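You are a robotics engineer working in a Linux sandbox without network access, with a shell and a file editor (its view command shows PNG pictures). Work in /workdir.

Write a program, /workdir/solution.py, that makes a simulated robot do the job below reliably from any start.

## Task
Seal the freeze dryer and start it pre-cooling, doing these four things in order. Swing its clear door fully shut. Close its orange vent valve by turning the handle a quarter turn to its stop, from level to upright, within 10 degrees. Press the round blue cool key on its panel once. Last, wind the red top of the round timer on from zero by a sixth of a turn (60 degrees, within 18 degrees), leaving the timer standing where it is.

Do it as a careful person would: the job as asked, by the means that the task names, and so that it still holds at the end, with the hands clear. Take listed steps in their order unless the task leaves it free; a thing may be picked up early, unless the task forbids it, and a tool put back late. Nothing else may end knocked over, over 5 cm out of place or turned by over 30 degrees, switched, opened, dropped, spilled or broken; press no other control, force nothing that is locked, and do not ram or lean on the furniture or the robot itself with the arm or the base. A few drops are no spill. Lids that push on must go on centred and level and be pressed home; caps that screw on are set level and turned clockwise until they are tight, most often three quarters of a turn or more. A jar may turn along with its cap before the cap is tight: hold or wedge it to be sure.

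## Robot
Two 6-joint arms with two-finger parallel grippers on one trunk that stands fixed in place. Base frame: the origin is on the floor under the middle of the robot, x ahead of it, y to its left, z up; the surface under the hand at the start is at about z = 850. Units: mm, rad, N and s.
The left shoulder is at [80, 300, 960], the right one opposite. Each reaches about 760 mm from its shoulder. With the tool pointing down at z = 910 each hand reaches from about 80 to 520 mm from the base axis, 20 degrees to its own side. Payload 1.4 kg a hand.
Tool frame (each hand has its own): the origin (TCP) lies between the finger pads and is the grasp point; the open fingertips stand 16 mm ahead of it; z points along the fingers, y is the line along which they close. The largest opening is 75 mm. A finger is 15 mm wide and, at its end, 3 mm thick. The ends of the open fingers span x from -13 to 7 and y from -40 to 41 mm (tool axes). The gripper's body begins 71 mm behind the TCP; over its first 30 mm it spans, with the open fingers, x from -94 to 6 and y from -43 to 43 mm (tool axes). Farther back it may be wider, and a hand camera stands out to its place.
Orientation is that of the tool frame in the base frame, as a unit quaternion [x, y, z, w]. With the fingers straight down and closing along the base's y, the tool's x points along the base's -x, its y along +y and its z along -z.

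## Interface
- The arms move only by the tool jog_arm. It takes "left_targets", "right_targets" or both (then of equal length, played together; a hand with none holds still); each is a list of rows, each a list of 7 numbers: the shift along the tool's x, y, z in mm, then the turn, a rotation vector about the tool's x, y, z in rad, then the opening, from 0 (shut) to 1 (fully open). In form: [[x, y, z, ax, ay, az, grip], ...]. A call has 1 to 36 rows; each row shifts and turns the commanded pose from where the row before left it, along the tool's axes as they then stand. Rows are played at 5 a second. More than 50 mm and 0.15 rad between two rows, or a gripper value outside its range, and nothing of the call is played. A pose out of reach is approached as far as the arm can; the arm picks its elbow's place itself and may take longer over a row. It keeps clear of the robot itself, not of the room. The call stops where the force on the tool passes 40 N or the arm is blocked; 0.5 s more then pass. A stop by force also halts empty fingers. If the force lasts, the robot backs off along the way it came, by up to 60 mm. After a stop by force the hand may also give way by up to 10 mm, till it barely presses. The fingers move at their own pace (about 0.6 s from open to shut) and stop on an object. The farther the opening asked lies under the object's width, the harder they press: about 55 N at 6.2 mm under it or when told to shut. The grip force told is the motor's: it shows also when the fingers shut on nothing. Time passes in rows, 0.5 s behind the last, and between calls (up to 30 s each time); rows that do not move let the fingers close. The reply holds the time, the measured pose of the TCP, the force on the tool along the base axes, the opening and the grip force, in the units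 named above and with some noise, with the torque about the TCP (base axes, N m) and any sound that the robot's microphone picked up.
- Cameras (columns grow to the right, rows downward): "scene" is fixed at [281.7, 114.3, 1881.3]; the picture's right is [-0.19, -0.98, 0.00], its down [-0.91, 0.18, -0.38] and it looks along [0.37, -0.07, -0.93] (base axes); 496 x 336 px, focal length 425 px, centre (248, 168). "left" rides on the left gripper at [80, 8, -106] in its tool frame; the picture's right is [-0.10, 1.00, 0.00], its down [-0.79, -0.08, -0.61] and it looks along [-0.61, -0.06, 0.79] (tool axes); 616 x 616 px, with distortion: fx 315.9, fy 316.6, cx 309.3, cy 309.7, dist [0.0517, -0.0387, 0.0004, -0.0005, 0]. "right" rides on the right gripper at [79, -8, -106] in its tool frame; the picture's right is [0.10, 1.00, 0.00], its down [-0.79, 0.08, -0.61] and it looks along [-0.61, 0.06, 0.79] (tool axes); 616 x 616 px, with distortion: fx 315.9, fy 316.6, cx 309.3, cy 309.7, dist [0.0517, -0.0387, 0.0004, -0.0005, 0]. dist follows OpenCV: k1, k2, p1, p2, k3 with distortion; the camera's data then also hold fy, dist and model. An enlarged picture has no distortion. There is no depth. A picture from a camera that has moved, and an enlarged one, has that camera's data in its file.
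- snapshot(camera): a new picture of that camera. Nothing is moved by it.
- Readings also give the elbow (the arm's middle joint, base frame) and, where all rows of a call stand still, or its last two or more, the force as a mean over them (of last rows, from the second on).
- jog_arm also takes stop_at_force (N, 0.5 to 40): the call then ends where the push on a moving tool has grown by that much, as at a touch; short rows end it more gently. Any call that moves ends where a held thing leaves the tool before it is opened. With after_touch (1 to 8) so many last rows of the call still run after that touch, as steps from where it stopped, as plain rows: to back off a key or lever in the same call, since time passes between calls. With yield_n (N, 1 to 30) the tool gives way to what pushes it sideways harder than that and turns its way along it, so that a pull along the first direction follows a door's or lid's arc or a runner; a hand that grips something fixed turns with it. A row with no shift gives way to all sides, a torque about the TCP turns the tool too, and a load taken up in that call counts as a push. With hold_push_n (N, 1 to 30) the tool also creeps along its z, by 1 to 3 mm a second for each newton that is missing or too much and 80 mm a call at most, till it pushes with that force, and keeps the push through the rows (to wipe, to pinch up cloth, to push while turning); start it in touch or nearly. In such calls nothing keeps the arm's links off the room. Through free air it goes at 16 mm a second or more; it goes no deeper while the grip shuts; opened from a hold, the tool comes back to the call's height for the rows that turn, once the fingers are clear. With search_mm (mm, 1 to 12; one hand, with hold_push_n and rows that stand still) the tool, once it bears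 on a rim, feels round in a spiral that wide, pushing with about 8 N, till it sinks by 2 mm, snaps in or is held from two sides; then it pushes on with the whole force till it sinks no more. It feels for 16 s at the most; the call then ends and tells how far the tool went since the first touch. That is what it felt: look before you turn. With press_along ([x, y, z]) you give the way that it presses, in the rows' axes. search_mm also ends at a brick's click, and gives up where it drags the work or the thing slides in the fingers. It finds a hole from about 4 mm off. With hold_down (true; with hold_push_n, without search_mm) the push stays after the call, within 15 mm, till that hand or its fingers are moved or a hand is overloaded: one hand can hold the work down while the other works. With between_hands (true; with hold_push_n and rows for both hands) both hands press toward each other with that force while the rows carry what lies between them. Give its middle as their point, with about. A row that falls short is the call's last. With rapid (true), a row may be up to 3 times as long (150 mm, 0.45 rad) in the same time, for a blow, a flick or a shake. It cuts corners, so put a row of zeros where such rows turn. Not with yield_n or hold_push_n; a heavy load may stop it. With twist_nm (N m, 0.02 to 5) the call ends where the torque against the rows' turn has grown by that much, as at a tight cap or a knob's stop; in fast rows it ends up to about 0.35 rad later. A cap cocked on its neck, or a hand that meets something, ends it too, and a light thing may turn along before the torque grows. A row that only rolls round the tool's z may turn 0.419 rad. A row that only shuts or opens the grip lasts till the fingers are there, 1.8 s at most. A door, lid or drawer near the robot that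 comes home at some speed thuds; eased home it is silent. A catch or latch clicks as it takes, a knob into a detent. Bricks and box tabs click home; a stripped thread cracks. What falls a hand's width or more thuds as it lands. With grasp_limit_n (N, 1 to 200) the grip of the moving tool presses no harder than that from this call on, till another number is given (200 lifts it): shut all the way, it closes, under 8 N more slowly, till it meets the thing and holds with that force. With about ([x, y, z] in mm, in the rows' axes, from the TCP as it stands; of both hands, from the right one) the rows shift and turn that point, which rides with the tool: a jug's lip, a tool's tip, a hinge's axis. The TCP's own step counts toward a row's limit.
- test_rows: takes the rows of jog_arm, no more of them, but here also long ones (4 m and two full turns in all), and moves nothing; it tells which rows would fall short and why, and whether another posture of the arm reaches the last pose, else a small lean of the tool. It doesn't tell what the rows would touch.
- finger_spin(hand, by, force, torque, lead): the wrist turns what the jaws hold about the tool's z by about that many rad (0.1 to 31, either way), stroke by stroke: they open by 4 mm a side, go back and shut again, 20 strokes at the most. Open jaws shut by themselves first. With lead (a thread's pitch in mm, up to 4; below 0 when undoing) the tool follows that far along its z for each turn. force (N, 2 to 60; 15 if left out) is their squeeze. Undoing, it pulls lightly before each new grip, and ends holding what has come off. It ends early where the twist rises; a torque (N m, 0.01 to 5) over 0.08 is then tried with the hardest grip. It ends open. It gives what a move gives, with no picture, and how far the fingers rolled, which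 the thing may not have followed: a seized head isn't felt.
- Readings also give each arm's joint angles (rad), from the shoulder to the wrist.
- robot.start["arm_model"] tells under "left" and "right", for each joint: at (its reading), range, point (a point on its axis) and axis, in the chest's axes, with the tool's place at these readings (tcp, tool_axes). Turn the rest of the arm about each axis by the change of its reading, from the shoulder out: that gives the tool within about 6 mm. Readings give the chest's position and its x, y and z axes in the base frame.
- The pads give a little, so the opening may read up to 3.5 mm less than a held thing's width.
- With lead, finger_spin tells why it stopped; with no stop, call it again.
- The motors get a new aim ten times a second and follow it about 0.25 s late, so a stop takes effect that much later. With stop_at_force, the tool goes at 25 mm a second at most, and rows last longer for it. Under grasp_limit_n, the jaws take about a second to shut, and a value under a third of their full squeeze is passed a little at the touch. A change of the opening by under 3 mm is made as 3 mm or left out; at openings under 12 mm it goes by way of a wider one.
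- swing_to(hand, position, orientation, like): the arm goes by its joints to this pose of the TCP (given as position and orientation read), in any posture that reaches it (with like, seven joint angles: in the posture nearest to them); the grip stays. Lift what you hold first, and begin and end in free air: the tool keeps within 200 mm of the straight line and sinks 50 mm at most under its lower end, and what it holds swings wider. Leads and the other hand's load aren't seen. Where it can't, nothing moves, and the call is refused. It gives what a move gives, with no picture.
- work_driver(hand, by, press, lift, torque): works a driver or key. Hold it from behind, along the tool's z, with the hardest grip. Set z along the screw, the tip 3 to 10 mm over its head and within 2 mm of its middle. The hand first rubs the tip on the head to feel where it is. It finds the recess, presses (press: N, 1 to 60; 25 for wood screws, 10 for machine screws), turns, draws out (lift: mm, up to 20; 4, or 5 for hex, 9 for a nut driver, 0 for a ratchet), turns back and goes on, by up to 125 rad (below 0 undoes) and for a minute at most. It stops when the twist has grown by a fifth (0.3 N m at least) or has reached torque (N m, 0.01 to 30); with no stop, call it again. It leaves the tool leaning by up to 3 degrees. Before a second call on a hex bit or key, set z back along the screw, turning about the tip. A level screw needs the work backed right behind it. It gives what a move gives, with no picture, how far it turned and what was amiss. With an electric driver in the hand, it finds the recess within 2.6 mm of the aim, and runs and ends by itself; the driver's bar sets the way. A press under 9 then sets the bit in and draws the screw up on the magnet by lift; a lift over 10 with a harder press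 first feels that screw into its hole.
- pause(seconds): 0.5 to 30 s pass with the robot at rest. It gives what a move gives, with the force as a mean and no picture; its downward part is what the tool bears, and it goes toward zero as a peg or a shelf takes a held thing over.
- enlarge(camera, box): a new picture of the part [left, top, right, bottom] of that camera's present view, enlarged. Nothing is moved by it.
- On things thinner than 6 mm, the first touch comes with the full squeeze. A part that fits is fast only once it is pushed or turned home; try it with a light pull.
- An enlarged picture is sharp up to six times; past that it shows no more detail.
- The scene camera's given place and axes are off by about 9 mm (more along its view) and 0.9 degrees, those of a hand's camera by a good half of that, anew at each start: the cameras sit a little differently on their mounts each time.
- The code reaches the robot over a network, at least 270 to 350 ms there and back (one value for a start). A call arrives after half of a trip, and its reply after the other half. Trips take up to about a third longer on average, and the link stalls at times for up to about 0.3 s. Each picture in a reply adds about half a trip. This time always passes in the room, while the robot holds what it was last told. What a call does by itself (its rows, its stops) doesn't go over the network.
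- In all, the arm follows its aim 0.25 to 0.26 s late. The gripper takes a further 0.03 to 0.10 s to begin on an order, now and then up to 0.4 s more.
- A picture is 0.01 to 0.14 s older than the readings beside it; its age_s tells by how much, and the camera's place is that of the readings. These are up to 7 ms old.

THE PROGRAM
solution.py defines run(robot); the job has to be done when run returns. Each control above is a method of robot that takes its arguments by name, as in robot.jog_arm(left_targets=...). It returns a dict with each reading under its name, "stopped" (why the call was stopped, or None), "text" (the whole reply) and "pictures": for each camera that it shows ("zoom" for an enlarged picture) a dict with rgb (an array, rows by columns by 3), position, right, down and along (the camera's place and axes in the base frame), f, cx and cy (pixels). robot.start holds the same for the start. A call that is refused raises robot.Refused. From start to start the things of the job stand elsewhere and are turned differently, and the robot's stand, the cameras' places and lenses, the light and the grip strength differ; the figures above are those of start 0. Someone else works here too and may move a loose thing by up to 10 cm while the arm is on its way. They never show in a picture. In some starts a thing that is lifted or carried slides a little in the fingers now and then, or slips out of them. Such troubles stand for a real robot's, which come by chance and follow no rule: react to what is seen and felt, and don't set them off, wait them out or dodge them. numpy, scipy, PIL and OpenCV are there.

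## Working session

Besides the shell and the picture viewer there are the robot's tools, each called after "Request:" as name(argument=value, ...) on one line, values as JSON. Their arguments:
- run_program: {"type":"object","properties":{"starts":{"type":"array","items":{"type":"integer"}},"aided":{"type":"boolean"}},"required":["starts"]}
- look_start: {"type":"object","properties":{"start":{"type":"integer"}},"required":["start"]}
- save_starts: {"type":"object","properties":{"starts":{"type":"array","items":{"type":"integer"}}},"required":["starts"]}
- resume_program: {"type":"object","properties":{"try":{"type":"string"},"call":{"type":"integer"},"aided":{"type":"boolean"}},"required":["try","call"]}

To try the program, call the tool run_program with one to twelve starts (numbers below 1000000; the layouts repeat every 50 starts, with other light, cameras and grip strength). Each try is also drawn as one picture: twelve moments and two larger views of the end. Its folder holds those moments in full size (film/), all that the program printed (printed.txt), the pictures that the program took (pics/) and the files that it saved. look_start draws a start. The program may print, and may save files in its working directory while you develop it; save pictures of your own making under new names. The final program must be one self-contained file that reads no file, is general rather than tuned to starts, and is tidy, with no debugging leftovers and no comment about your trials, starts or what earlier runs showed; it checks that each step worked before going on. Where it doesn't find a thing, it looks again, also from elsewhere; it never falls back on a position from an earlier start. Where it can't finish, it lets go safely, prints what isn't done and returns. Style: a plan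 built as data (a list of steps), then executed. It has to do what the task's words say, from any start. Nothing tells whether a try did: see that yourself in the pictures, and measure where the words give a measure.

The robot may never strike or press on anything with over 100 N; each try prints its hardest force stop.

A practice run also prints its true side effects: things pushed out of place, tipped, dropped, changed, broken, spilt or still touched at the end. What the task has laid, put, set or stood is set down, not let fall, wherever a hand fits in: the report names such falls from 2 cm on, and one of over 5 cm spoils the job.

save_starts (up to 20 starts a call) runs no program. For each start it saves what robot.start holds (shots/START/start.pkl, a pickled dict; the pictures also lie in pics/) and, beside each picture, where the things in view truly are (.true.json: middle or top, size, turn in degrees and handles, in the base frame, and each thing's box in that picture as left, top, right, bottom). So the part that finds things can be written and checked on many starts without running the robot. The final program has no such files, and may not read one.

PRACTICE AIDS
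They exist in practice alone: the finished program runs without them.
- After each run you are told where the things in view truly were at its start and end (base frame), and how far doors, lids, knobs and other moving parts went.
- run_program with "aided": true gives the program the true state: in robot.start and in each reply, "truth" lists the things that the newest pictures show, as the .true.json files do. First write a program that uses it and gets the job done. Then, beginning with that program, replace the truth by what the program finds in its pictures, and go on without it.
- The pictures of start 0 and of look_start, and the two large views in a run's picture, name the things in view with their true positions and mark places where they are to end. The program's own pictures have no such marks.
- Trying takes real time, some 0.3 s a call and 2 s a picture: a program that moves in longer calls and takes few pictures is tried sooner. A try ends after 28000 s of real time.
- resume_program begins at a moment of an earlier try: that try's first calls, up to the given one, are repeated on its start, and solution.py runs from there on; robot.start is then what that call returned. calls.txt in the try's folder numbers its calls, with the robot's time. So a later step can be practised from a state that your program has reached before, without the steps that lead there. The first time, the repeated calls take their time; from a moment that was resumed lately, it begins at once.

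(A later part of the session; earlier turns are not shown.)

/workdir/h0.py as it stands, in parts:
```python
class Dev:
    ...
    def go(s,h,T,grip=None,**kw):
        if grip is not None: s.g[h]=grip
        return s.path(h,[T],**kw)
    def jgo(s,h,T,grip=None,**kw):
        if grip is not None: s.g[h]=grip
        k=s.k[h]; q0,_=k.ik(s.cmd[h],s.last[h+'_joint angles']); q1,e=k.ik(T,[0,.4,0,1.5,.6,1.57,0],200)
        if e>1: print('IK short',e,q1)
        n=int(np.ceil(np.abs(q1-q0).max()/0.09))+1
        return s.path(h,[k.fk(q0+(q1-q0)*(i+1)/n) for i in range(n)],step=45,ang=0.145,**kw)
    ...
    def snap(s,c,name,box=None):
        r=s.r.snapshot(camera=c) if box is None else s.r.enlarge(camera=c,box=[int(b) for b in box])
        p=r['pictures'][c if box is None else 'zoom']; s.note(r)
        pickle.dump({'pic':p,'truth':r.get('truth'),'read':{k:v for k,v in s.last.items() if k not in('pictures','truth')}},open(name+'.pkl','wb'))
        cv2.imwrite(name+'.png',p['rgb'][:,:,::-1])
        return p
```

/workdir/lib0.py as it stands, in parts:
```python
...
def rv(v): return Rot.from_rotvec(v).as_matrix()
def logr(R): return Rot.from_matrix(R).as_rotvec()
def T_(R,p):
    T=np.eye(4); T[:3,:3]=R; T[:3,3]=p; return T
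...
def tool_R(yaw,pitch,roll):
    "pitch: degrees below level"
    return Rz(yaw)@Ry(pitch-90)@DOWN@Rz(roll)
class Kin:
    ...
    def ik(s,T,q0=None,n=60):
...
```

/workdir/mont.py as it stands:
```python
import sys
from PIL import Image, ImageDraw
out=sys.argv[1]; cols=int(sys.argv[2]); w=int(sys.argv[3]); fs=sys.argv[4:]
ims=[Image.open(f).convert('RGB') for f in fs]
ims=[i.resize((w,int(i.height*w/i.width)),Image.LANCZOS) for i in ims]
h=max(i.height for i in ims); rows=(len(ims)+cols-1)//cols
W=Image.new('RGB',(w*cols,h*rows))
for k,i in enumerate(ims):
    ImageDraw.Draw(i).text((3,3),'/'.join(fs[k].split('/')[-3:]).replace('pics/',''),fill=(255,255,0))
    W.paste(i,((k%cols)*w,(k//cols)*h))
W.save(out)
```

```bash
cd /workdir; R=runs/005_start0; python3 mont.py v/a.png 3 616 $R/p1.png $R/p2z.png $R/p3z.png $R/t1z.png $R/d1.png $R/d2.png
python3 - <<'E'
exec(open('lib0.py').read())
s=pickle.load(open('shots/0/start.pkl','rb'))
k=Kin(s,'right')
print(k.pt,k.T0)
for P in ([773,-100,928],[723,0,928],[723,-100,928],[773,0,928]):
  for roll in (0,90,-90):
    print(P,'roll',roll)
    for pitch in (0,10,15,20,25,30,35,40):
        o=[]
        for yaw in (-20,-10,0,10,20,30,40,50):
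            q,e=k.ik(T_(tool_R(yaw,pitch,roll),P),[0,.6,0,1.2,.2,1.57,0],150)
            o.append('%5.2f'%q[3] if e<1 else '  -  ')
        if any('-' not in x for x in o): print('  ',pitch,' '.join(o))
E
```

```text
[[  59.9 -300.1  919.1]
 [  79.9 -300.1  960. ]
 [  79.9 -300.1  960. ]
 [ 198.3 -300.  1195.9]
 [ 442.  -300.  1130.7]
 [ 482.5 -300.  1057.3]
 [ 443.5 -299.9 1021.4]] [[  -1.     -0.01    0.01  401.2 ]
 [  -0.01    1.      0.   -299.8 ]
 [  -0.01    0.     -1.    889.9 ]
 [   0.      0.      0.      1.  ]]
[773, -100, 928] roll 0
   0   -    0.72  0.90  0.98  0.98  0.91  0.75  0.24
   10   -    0.41  0.71  0.81  0.81  0.73  0.49   -  
   15   -     -    0.48  0.63  0.64  0.52   -     -  
[773, -100, 928] roll 90
   0  0.88  1.00  1.04  1.01  0.90  0.69   -     -  
   10  0.84  0.97  1.01  0.98  0.87  0.64   -     -  
   15  0.76  0.91  0.95  0.92  0.80  0.51   -     -  
   20  0.62  0.80  0.86  0.82  0.68   -     -     -  
   25   -    0.64  0.71  0.66  0.42   -     -     -  
   30   -     -    0.41  0.26   -     -     -     -  
[773, -100, 928] roll -90
   0   -     -    0.64  0.88  1.00  1.04  1.01  0.90
   10   -     -    0.58  0.85  0.97  1.01  0.98  0.86
   15   -     -    0.43  0.78  0.91  0.95  0.92  0.79
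   20   -     -     -    0.65  0.81  0.86  0.82  0.65
   25   -     -     -    0.32  0.65  0.71  0.65  0.34
   30   -     -     -     -     -    0.41   -     -  
[723, 0, 928] roll 0
   0   -    0.67  0.92  1.05  1.11  1.10  1.04  0.90
   10   -    0.24  0.75  0.90  0.97  0.96  0.89  0.72
   15   -     -    0.55  0.76  0.84  0.84  0.74  0.50
   20   -     -     -    0.51  0.64  0.63  0.48   -  
[723, 0, 928] roll 90
   0  0.86  1.04  1.13  1.16  1.12  1.02  0.84  0.41
   10  0.81  1.01  1.11  1.13  1.10  1.00  0.80  0.27
   15  0.72  0.95  1.05  1.08  1.05  0.94  0.72   -  
   20  0.54  0.85  0.97  1.00  0.96  0.84  0.57   -  
   25   -    0.69  0.85  0.89  0.84  0.69   -     -  
   30   -    0.37  0.66  0.71  0.65  0.34   -     -  
   35   -     -     -    0.29   -     -     -     -  
[723, 0, 928] roll -90
   0   -     -    0.51  0.87  1.04  1.13  1.16  1.12
   10   -     -    0.42  0.84  1.02  1.11  1.13  1.10
   15   -     -     -    0.76  0.96  1.06  1.08  1.04
   20   -     -     -    0.62  0.86  0.97  1.00  0.96
   25   -     -     -    0.24  0.72  0.85  0.89  0.84
   30   -     -     -     -    0.43  0.66  0.71  0.64
   35   -     -     -     -     -     -    0.29   -  
[723, -100, 928] roll 0
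   0  1.05  1.22  1.33  1.38  1.39  1.35  1.26  1.12
   10  0.92  1.11  1.22  1.28  1.29  1.25  1.15  0.99
   15  0.78  1.00  1.13  1.19  1.20  1.16  1.06  0.88
   20  0.56  0.86  1.00  1.07  1.08  1.03  0.92  0.70
   25   -    0.64  0.83  0.91  0.92  0.87  0.73  0.24
   30   -     -    0.54  0.68  0.69  0.61  0.24   -  
[723, -100, 928] roll 90
   0  1.31  1.39  1.43  1.41  1.35  1.23  1.05  0.76
   10  1.29  1.37  1.41  1.39  1.33  1.21  1.02  0.71
   15  1.24  1.33  1.37  1.36  1.29  1.16  0.97  0.60
   20  1.17  1.27  1.31  1.29  1.22  1.09  0.87  0.26
   25  1.07  1.19  1.23  1.21  1.13  0.99  0.73   -  
   30  0.94  1.07  1.12  1.10  1.01  0.84  0.46   -  
   35  0.77  0.92  0.98  0.95  0.85  0.62   -     -  
   40   -    0.71  0.78  0.74  0.58   -     -     -  
[723, -100, 928] roll -90
   0  0.59  0.97  1.18  1.31  1.40  1.43  1.41  1.35
   10  0.51  0.93  1.15  1.29  1.38  1.41  1.39  1.32
   15   -    0.87  1.10  1.25  1.34  1.37  1.35  1.28
   20   -    0.75  1.03  1.18  1.28  1.31  1.29  1.21
   25   -    0.56  0.91  1.09  1.19  1.23  1.21  1.12
   30   -     -    0.75  0.96  1.08  1.12  1.10  1.00
   35   -     -    0.44  0.78  0.92  0.97  0.95  0.84
   40   -     -     -    0.46  0.70  0.77  0.75  0.59
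[773, 0, 928] roll 0
   0   -     -     -     -    0.43  0.37   -     -  
[773, 0, 928] roll 90
   0   -     -    0.53  0.58  0.44   -     -     -  
   10   -     -    0.44  0.51  0.25   -     -     -  
   15   -     -     -    0.23   -     -     -     -  
[773, 0, 928] roll -90
   0   -     -     -     -     -    0.53  0.58  0.43
   10   -     -     -     -     -    0.45  0.51  0.24
   15   -     -     -     -     -     -    0.22   -  
```

View /workdir/v/a.png

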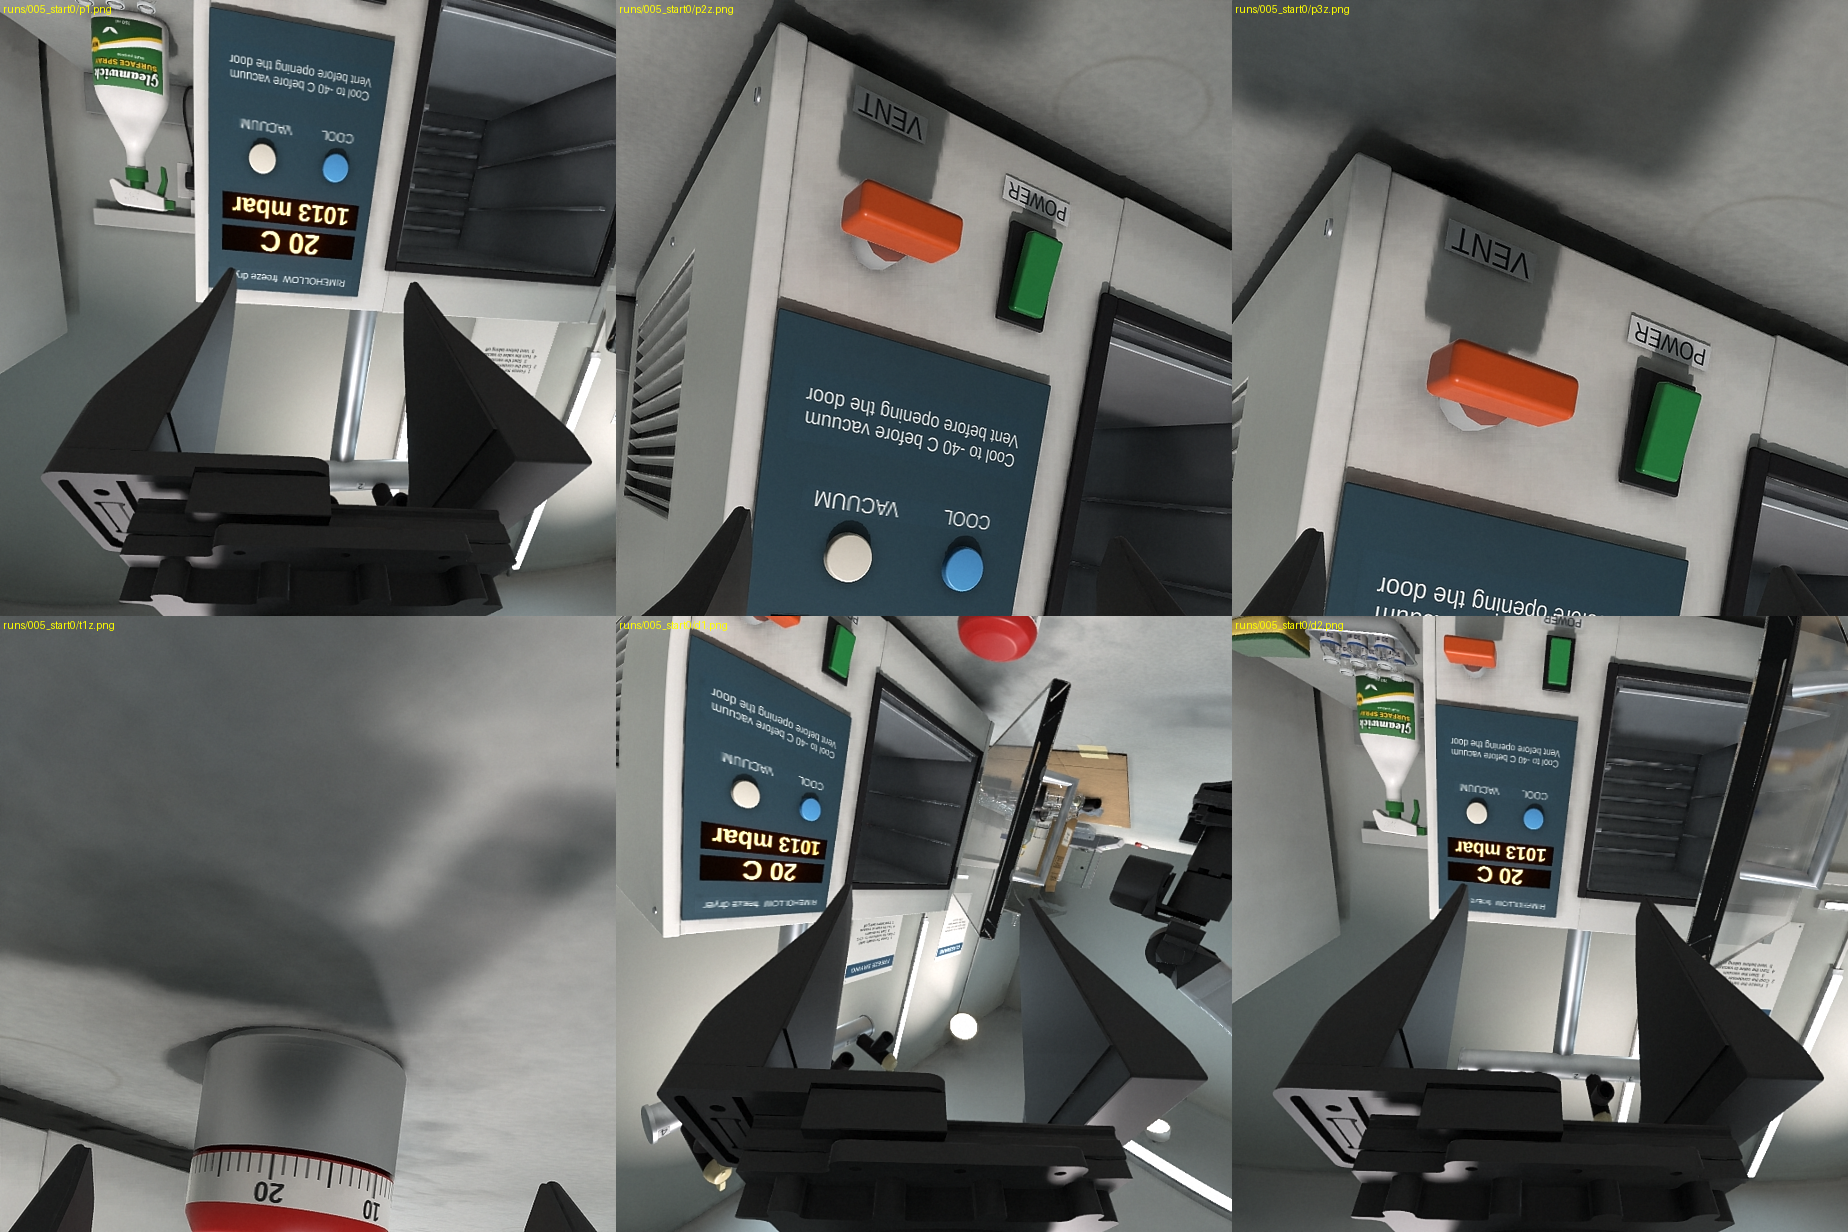

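```bash
cd /workdir; cat > cam0.py <<'E'
class Cam:
    def __init__(s,p):
        s.rgb=p['rgb']; s.K=np.array([[p['f'],0,p['cx']],[0,p.get('fy',p['f']),p['cy']],[0,0,1.]]); s.dist=np.array(p.get('dist',[0]*5),float)
        s.T=T_(Rot.from_matrix(np.array([p['right'],p['down'],p['along']]).T).as_matrix(),p['position'])
    def project(s,P,T=None):
        T=s.T if T is None else T
        c=(np.asarray(P,float)-T[:3,3])@T[:3,:3]
        x=c[...,0]/c[...,2]; y=c[...,1]/c[...,2]; r=x*x+y*y; k1,k2,p1,p2,k3=s.dist
        g=1+k1*r+k2*r*r+k3*r**3
        return np.stack([s.K[0,0]*(x*g+2*p1*x*y+p2*(r+2*x*x))+s.K[0,2],s.K[1,1]*(y*g+p1*(r+2*y*y)+2*p2*x*y)+s.K[1,2]],-1)
    def rays(s,uv,T=None):
        T=s.T if T is None else T
        n=cv2.undistortPoints(np.asarray(uv,float).reshape(-1,1,2),s.K,s.dist).reshape(-1,2)
        return np.c_[n,np.ones(len(n))]@T[:3,:3].T
    def onplane(s,uv,axis,val,T=None):
        T=s.T if T is None else T
        d=s.rays(uv,T); t=(val-T[axis,3])/d[:,axis]
        return T[:3,3]+d*t[:,None]
def load(f): return pickle.load(open(f,'rb'))
def loadpic(f):
    p=json.load(open(f[:-4]+'.json')); p['rgb']=cv2.imread(f)[:,:,::-1].copy(); return p
E
python3 - <<'E'
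exec(open('lib0.py').read()+open('cam0.py').read())
ims=[]
for p in [loadpic('runs/003_start0/pics/001_zoom.png'),load('runs/005_start0/d2.pkl')['pic'],load('runs/005_start0/d3.pkl')['pic']]:
    c=Cam(p)
    ys=np.arange(40,-160,-1/3); zs=np.arange(1200,850,-1/3)
    Y,Z=np.meshgrid(ys,zs); uv=c.project(np.stack([np.full_like(Y,798),Y,Z],-1)).astype(np.float32)
    im=cv2.remap(c.rgb,uv[...,0],uv[...,1],cv2.INTER_CUBIC)
    for y in range(-140,41,20): cv2.putText(im,str(y),(int((40-y)*3)-10,12),0,0.4,(255,0,0)); cv2.line(im,(int((40-y)*3),14),(int((40-y)*3),24),(255,0,0))
    for z in range(860,1200,20): cv2.putText(im,str(z),(0,int((1200-z)*3)),0,0.4,(255,0,0)); cv2.line(im,(35,int((1200-z)*3)),(45,int((1200-z)*3)),(255,0,0))
    ims.append(im)
cv2.imwrite('v/a.png',np.hstack(ims)[:,:,::-1])
E
```

```text
(no output)
```

View /workdir/v/a.png

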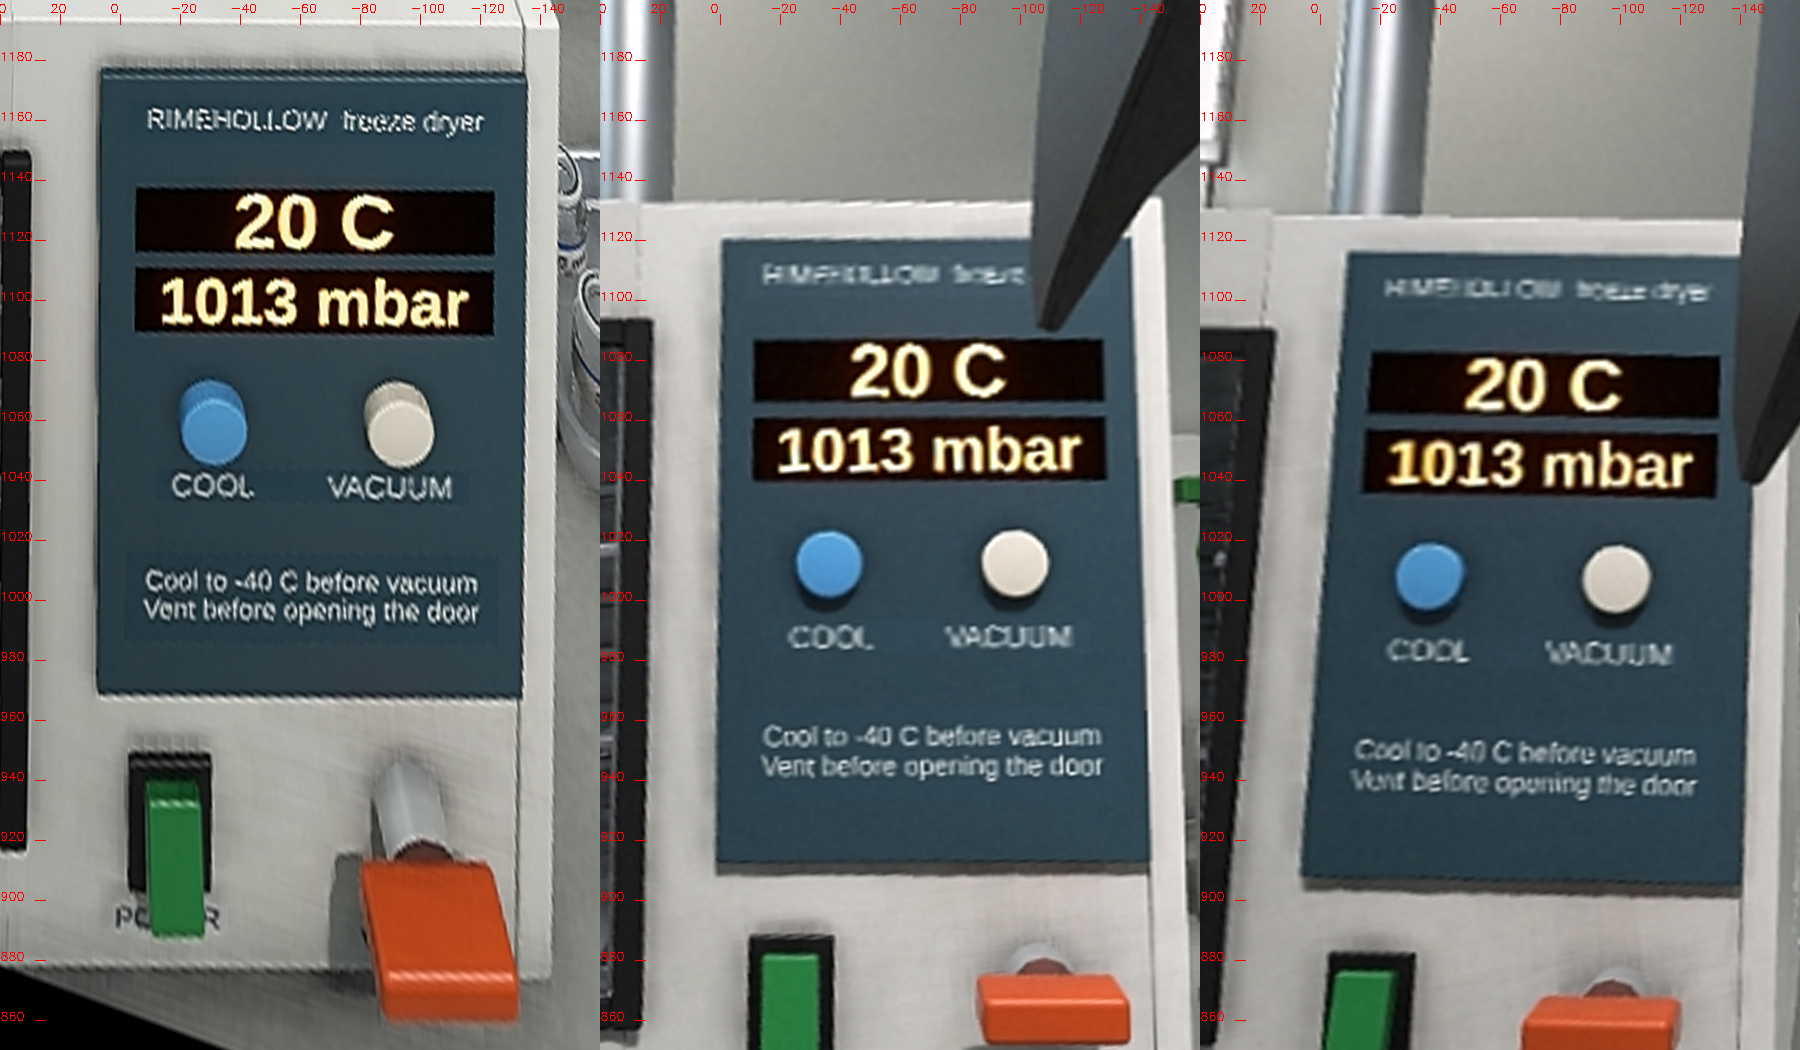

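```bash
cd /workdir; cat > fit0.py <<'E'
from scipy.ndimage import map_coordinates
PAR=dict(px=-2,pl=39,pr=-101,pb=-98,pt=108,dl=29,dr=-91,d0=27,d1=48,d2=53,d3=74,gx=-5,gr=62,gb=-147,gt=83,sx=-4,sl=26,sr=-2,sb=-164,st=-120,kr=11)
def edges(m):
    P=[];N=[];tag=[]
    def line(a,b,n,t,step=5):
        a=np.array(a,float);b=np.array(b,float);k=max(2,int(round(np.linalg.norm(b-a)/step))) if step>0 else -step
        for f in (np.arange(k)+.5)/k: P.append(a+(b-a)*(0.04+0.92*f));N.append(n);tag.append(t)
    def rect(x,l,r,b,t,name,ny,nz):
        line([x,l,b],[x,l,t],[0,1,0],name+'l',-nz); line([x,r,b],[x,r,t],[0,-1,0],name+'r',-nz)
        line([x,l,b],[x,r,b],[0,0,-1],name+'b',-ny); line([x,l,t],[x,r,t],[0,0,1],name+'t',-ny)
    rect(m['px'],m['pl'],m['pr'],m['pb'],m['pt'],'p',24,36)
    rect(m['px'],m['dl'],m['dr'],m['d0'],m['d1'],'d',16,4)
    rect(m['px'],m['dl'],m['dr'],m['d2'],m['d3'],'e',16,4)
    rect(m['sx'],m['sl'],m['sr'],m['sb'],m['st'],'s',4,7)
    line([m['gx'],m['gr'],m['gb']],[m['gx'],m['gr'],m['gt']],[0,-1,0],'gr',-30)
    for y in (0,-62):
        for a in np.arange(16)*np.pi/8:
            n=np.array([0,np.cos(a),np.sin(a)]); P.append(np.array([-8,y,0])+m['kr']*n); N.append(-n); tag.append('k')
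    return np.array(P),np.array(N,float),np.array(tag)
def match(c,T,P,N,reach,G):
    uv=c.project(P,T); tan=c.project(P+np.cross(N,[1,0,0]),T)-uv; n=np.c_[tan[:,1],-tan[:,0]]; n/=np.linalg.norm(n,axis=1)[:,None]
    n*=np.sign(((c.project(P+N,T)-uv)*n).sum(1))[:,None]
    s=np.arange(-reach-1,reach+1.01,0.5)
    q=uv[:,None]+n[:,None]*s[None,:,None]
    v=map_coordinates(G,[q[...,1],q[...,0]],order=1,cval=np.nan)
    g=np.nan_to_num(v[:,2:]-v[:,:-2]); s=s[1:-1]
    i=np.clip(np.argmax(g*(1-0.3*(s/reach)**2),1),1,len(s)-2); k=np.arange(len(P))
    a,b,cc=g[k,i-1],g[k,i],g[k,i+1]
    off=s[i]+0.5*np.clip(0.5*(a-cc)/np.minimum(a-2*b+cc,-1e-6),-1,1)
    ok=(b>0.08)&(b>=a)&(b>=cc)&np.isfinite(v).all(1)
    return uv+n*off[:,None],n,ok
def grey(c): return np.log(cv2.GaussianBlur(c.rgb.astype(np.float32).mean(2),(0,0),0.7)+40)
def upd(T,x): return T_(rv(x[:3]/200)@T[:3,:3],rv(x[:3]/200)@T[:3,3]+x[3:])
def refine(c,T,P,N,reaches=(10,6,4,2.5,2)):
    G=grey(c)
    for R in reaches:
        q,n,ok=match(c,T,P,N,R,G)
        f=lambda x:((c.project(P[ok],upd(T,x))-q[ok])*n[ok]).sum(1)
        r=least_squares(f,np.zeros(6),loss='cauchy',f_scale=R/5); T=upd(T,r.x)
    return T,q,n,ok,r.fun
def blobs(mask,amin=6):
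    k,l,st,ce=cv2.connectedComponentsWithStats(mask.astype(np.uint8))
    return [ce[i] for i in sorted(range(1,k),key=lambda i:-st[i,4]) if st[i,4]>=amin]
def blue(c):
    h=cv2.cvtColor(c.rgb,cv2.COLOR_RGB2HSV)
    return blobs((h[...,0]>95)&(h[...,0]<115)&(h[...,1]>110)&(h[...,2]>140))
def init(c,D):
    T=np.linalg.inv(D)@c.T
    best=None
    for b in blue(c)[:3]:
        d=c.rays([b],T)[0]; w=np.array([-8,0,0])-T[:3,3]
        R=Rot.align_vectors([w/np.linalg.norm(w)],[d/np.linalg.norm(d)])[0].as_matrix()
        if best is None or np.trace(R)>best[0]: best=(np.trace(R),T_(R@T[:3,:3],T[:3,3]))
    return best[1]
E
cat > ba.py <<'E'
exec(open('lib0.py').read()+open('cam0.py').read()+open('fit0.py').read())
D=T_(np.eye(3),[800,-32,1062])
pics=[loadpic('runs/003_start0/pics/%s.png'%n) for n in ('001_zoom','006_right','008_right','011_right','012_zoom')]+[load('runs/005_start0/%s.pkl'%n)['pic'] for n in ('p1','p2','p2z','p3','d1','d2','d3')]
cs=[Cam(p) for p in pics]; Ts=[init(c,D) for c in cs]
m=dict(PAR); names=[k for k in m if k not in('px',)]
for it in range(4):
    P,N,tag=edges(m); obs=[]
    for i,c in enumerate(cs):
        Ts[i],q,n,ok,res=refine(c,Ts[i],P,N,(16,12,8,6,4) if it==0 else (6,4,3)); obs.append((q,n,ok))
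    def f(x):
        mm=dict(m); mm.update({k:m[k]+x[j] for j,k in enumerate(names)}); P=edges(mm)[0]
        return np.concatenate([((c.project(P[ok],upd(T,x[len(names)+6*i:][:6]))-q[ok])*n[ok]).sum(1) for i,(c,T,(q,n,ok)) in enumerate(zip(cs,Ts,obs))]+[x[:len(names)]*0.05])
    r=least_squares(f,np.zeros(len(names)+6*len(cs)),loss='cauchy',f_scale=0.5,max_nfev=12)
    m.update({k:m[k]+r.x[j] for j,k in enumerate(names)}); Ts=[upd(T,r.x[len(names)+6*i:][:6]) for i,T in enumerate(Ts)]
    print({k:round(float(v),1) for k,v in m.items()},np.median(np.abs(r.fun)))
ims=[]
P,N,tag=edges(m)
for c,T in zip(cs,Ts):
    W=D@T; print((W[:3,3]-c.T[:3,3]).round(1),np.degrees(logr(W[:3,:3]@c.T[:3,:3].T)).round(1), 'tcp', ((W-c.T)@[0,-14,132,1]).round(1)[:3])
    im=np.zeros((616,616,3),np.uint8); im[:c.rgb.shape[0],:c.rgb.shape[1]]=c.rgb
    for u in c.project(P,T): 
        if np.abs(u).max()<2000: cv2.circle(im,tuple(int(a) for a in u.round()),1,(255,0,255),-1)
    ims.append(cv2.resize(im,(460,460),interpolation=cv2.INTER_AREA))
cv2.imwrite('v/a.png',np.vstack([np.hstack(ims[i:i+4]) for i in (0,4,8)])[:,:,::-1])
pickle.dump((m,Ts),open('ba.pkl','wb'))
E
time python3 ba.py
```

```text
{'px': -2.0, 'pl': 38.3, 'pr': -106.0, 'pb': -102.1, 'pt': 113.3, 'dl': 27.3, 'dr': -93.3, 'd0': 28.4, 'd1': 50.2, 'd2': 55.7, 'd3': 77.5, 'gx': -1.4, 'gr': 61.5, 'gb': -145.2, 'gt': 89.7, 'sx': -2.3, 'sl': 27.2, 'sr': -1.4, 'sb': -165.1, 'st': -121.0, 'kr': 11.1} 0.14794990056213314
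{'px': -2.0, 'pl': 38.1, 'pr': -105.9, 'pb': -101.7, 'pt': 113.2, 'dl': 27.2, 'dr': -93.3, 'd0': 28.4, 'd1': 50.2, 'd2': 55.7, 'd3': 77.5, 'gx': -1.2, 'gr': 61.2, 'gb': -145.5, 'gt': 89.0, 'sx': -2.1, 'sl': 27.0, 'sr': -1.4, 'sb': -164.7, 'st': -120.7, 'kr': 11.0} 0.1399076045808522
{'px': -2.0, 'pl': 38.1, 'pr': -105.9, 'pb': -101.7, 'pt': 113.1, 'dl': 27.1, 'dr': -93.3, 'd0': 28.4, 'd1': 50.1, 'd2': 55.6, 'd3': 77.4, 'gx': -1.3, 'gr': 61.1, 'gb': -145.4, 'gt': 88.9, 'sx': -2.1, 'sl': 27.0, 'sr': -1.4, 'sb': -164.6, 'st': -120.6, 'kr': 11.0} 0.1332713861336739
{'px': -2.0, 'pl': 38.1, 'pr': -105.9, 'pb': -101.7, 'pt': 113.1, 'dl': 27.1, 'dr': -93.3, 'd0': 28.4, 'd1': 50.1, 'd2': 55.6, 'd3': 77.4, 'gx': -1.3, 'gr': 61.2, 'gb': -144.8, 'gt': 89.4, 'sx': -2.1, 'sl': 27.0, 'sr': -1.4, 'sb': -164.6, 'st': -120.7, 'kr': 11.0} 0.13495089024207163
[-0.3  1.2 10. ] [-0.2  0.5  0.2] tcp [-1.3  1.   9.5]
[-4.1 -1.6 13. ] [-1.7 -8.  -0.6] tcp [-8.3 -1.8 28.1]
[-6.4 -1.6 17.6] [-1.  -7.3 -0.7] tcp [-12.8  -2.2  31.6]
[-2.5  1.2  7.5] [-1.2 -7.5  0.8] tcp [-3.3  2.9 23.1]
[-1.9  0.7  9.1] [-1.2 -7.2  0.9] tcp [-2.7  2.6 24. ]
[-6.   4.6 19. ] [ 0.1 -8.2 -0.2] tcp [-8.   4.2 37.8]
[-20.8  -1.8 -33. ] [-2.9 -1.5  0.4] tcp [-21.4  -0.7 -33.1]
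[-15.8  -2.1 -23.9] [-2.9 -1.7  0.7] tcp [-16.6  -0.6 -23.5]
[-5.  -2.8  8.8] [-0.9 -9.4  0.8] tcp [-3.6 -1.3 27.1]
[ 1.3  6.9 13. ] [-1.2 -8.7  0. ] tcp [-1.5  7.3 22.6]
[-8.3  7.7  7.3] [ 0.1 -6.6 -0.5] tcp [-10.8   6.6  22.3]
[-3.4  2.5  7.5] [-0.9 -7.7  0.5] tcp [-4.9  3.6 23.8]
real	0m7.527s
user	0m10.933s
sys	0m0.150s
```

View /workdir/v/a.png

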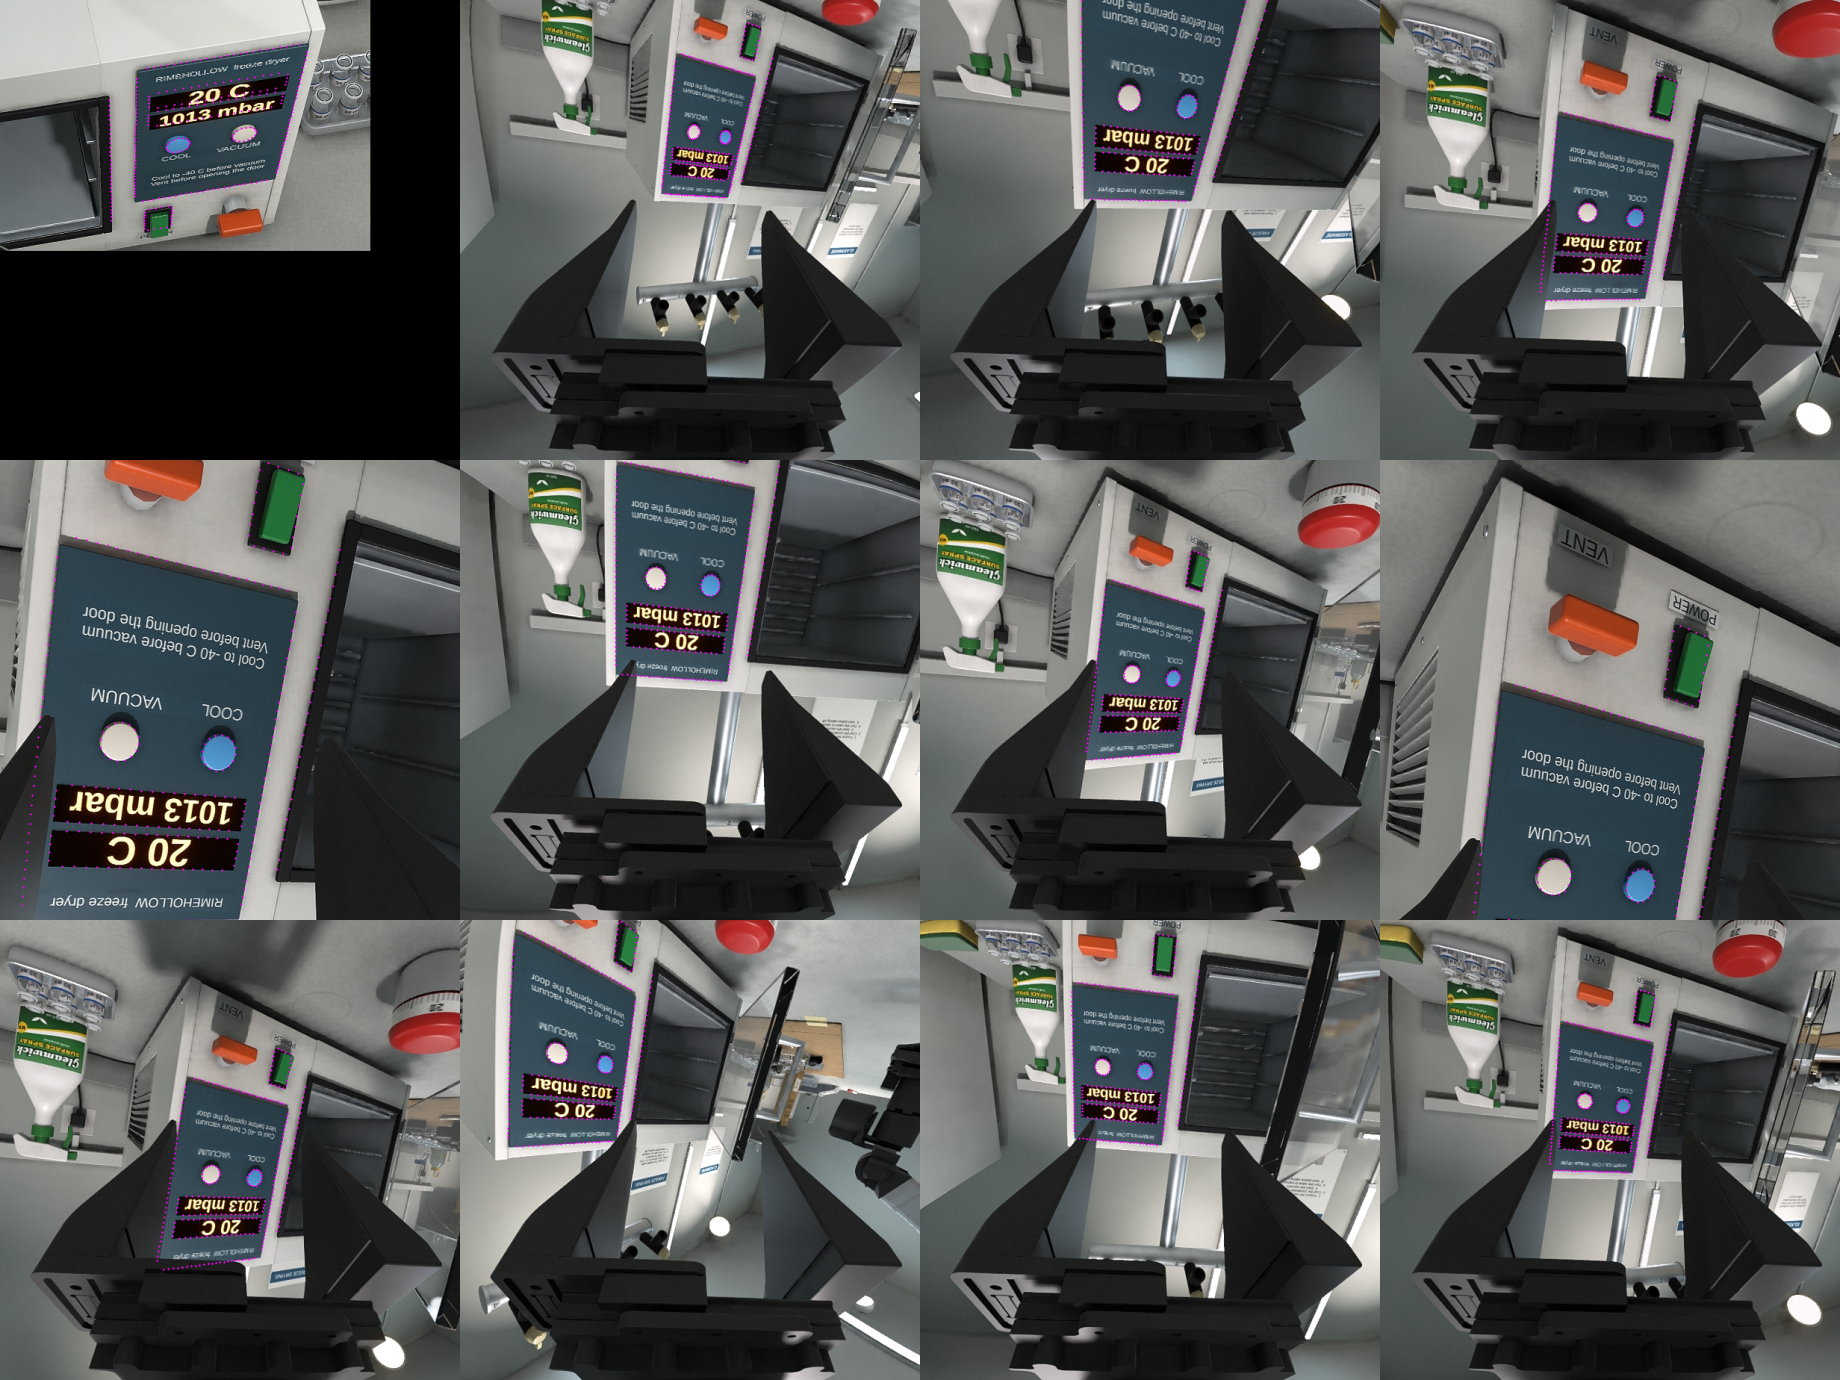

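```bash
cd /workdir; cat > e3.py <<'E'
def run(robot):
    d=Dev(robot)
    d.go('right',T_(tool_R(0,90,0),[380,-300,980]))
    A=T_(tool_R(15,25,0),[600,-130,1030])
    n=0
    def shot(t):
        nonlocal n
        d.snap('right','s%02d_%s'%(n,t)); n+=1
    d.jgo('right',A); shot('first'); shot('again'); d.last=robot.pause(seconds=2); shot('wait')
    for name,dp in (('up',[0,0,50]),('down',[0,0,-50]),('fwd',[50,0,0]),('back',[-50,0,0]),('left',[0,50,0]),('right',[0,-50,0])):
        B=A.copy(); B[:3,3]+=dp
        d.go('right',B); shot(name); d.go('right',A); shot('from'+name)
    for name,R in (('pu',tool_R(15,10,0)),('pd',tool_R(15,40,0)),('yl',tool_R(35,25,0)),('yr',tool_R(-5,25,0))):
        d.go('right',T_(R,A[:3,3])); shot(name); d.go('right',A); shot('from'+name)
    for roll in (45,90,-45,-90):
        d.jgo('right',T_(tool_R(15,10,roll),[600,-130,1030])); shot('roll%d'%roll)
E
cat lib0.py h0.py e3.py > solution.py
```

```text
(no output)
```

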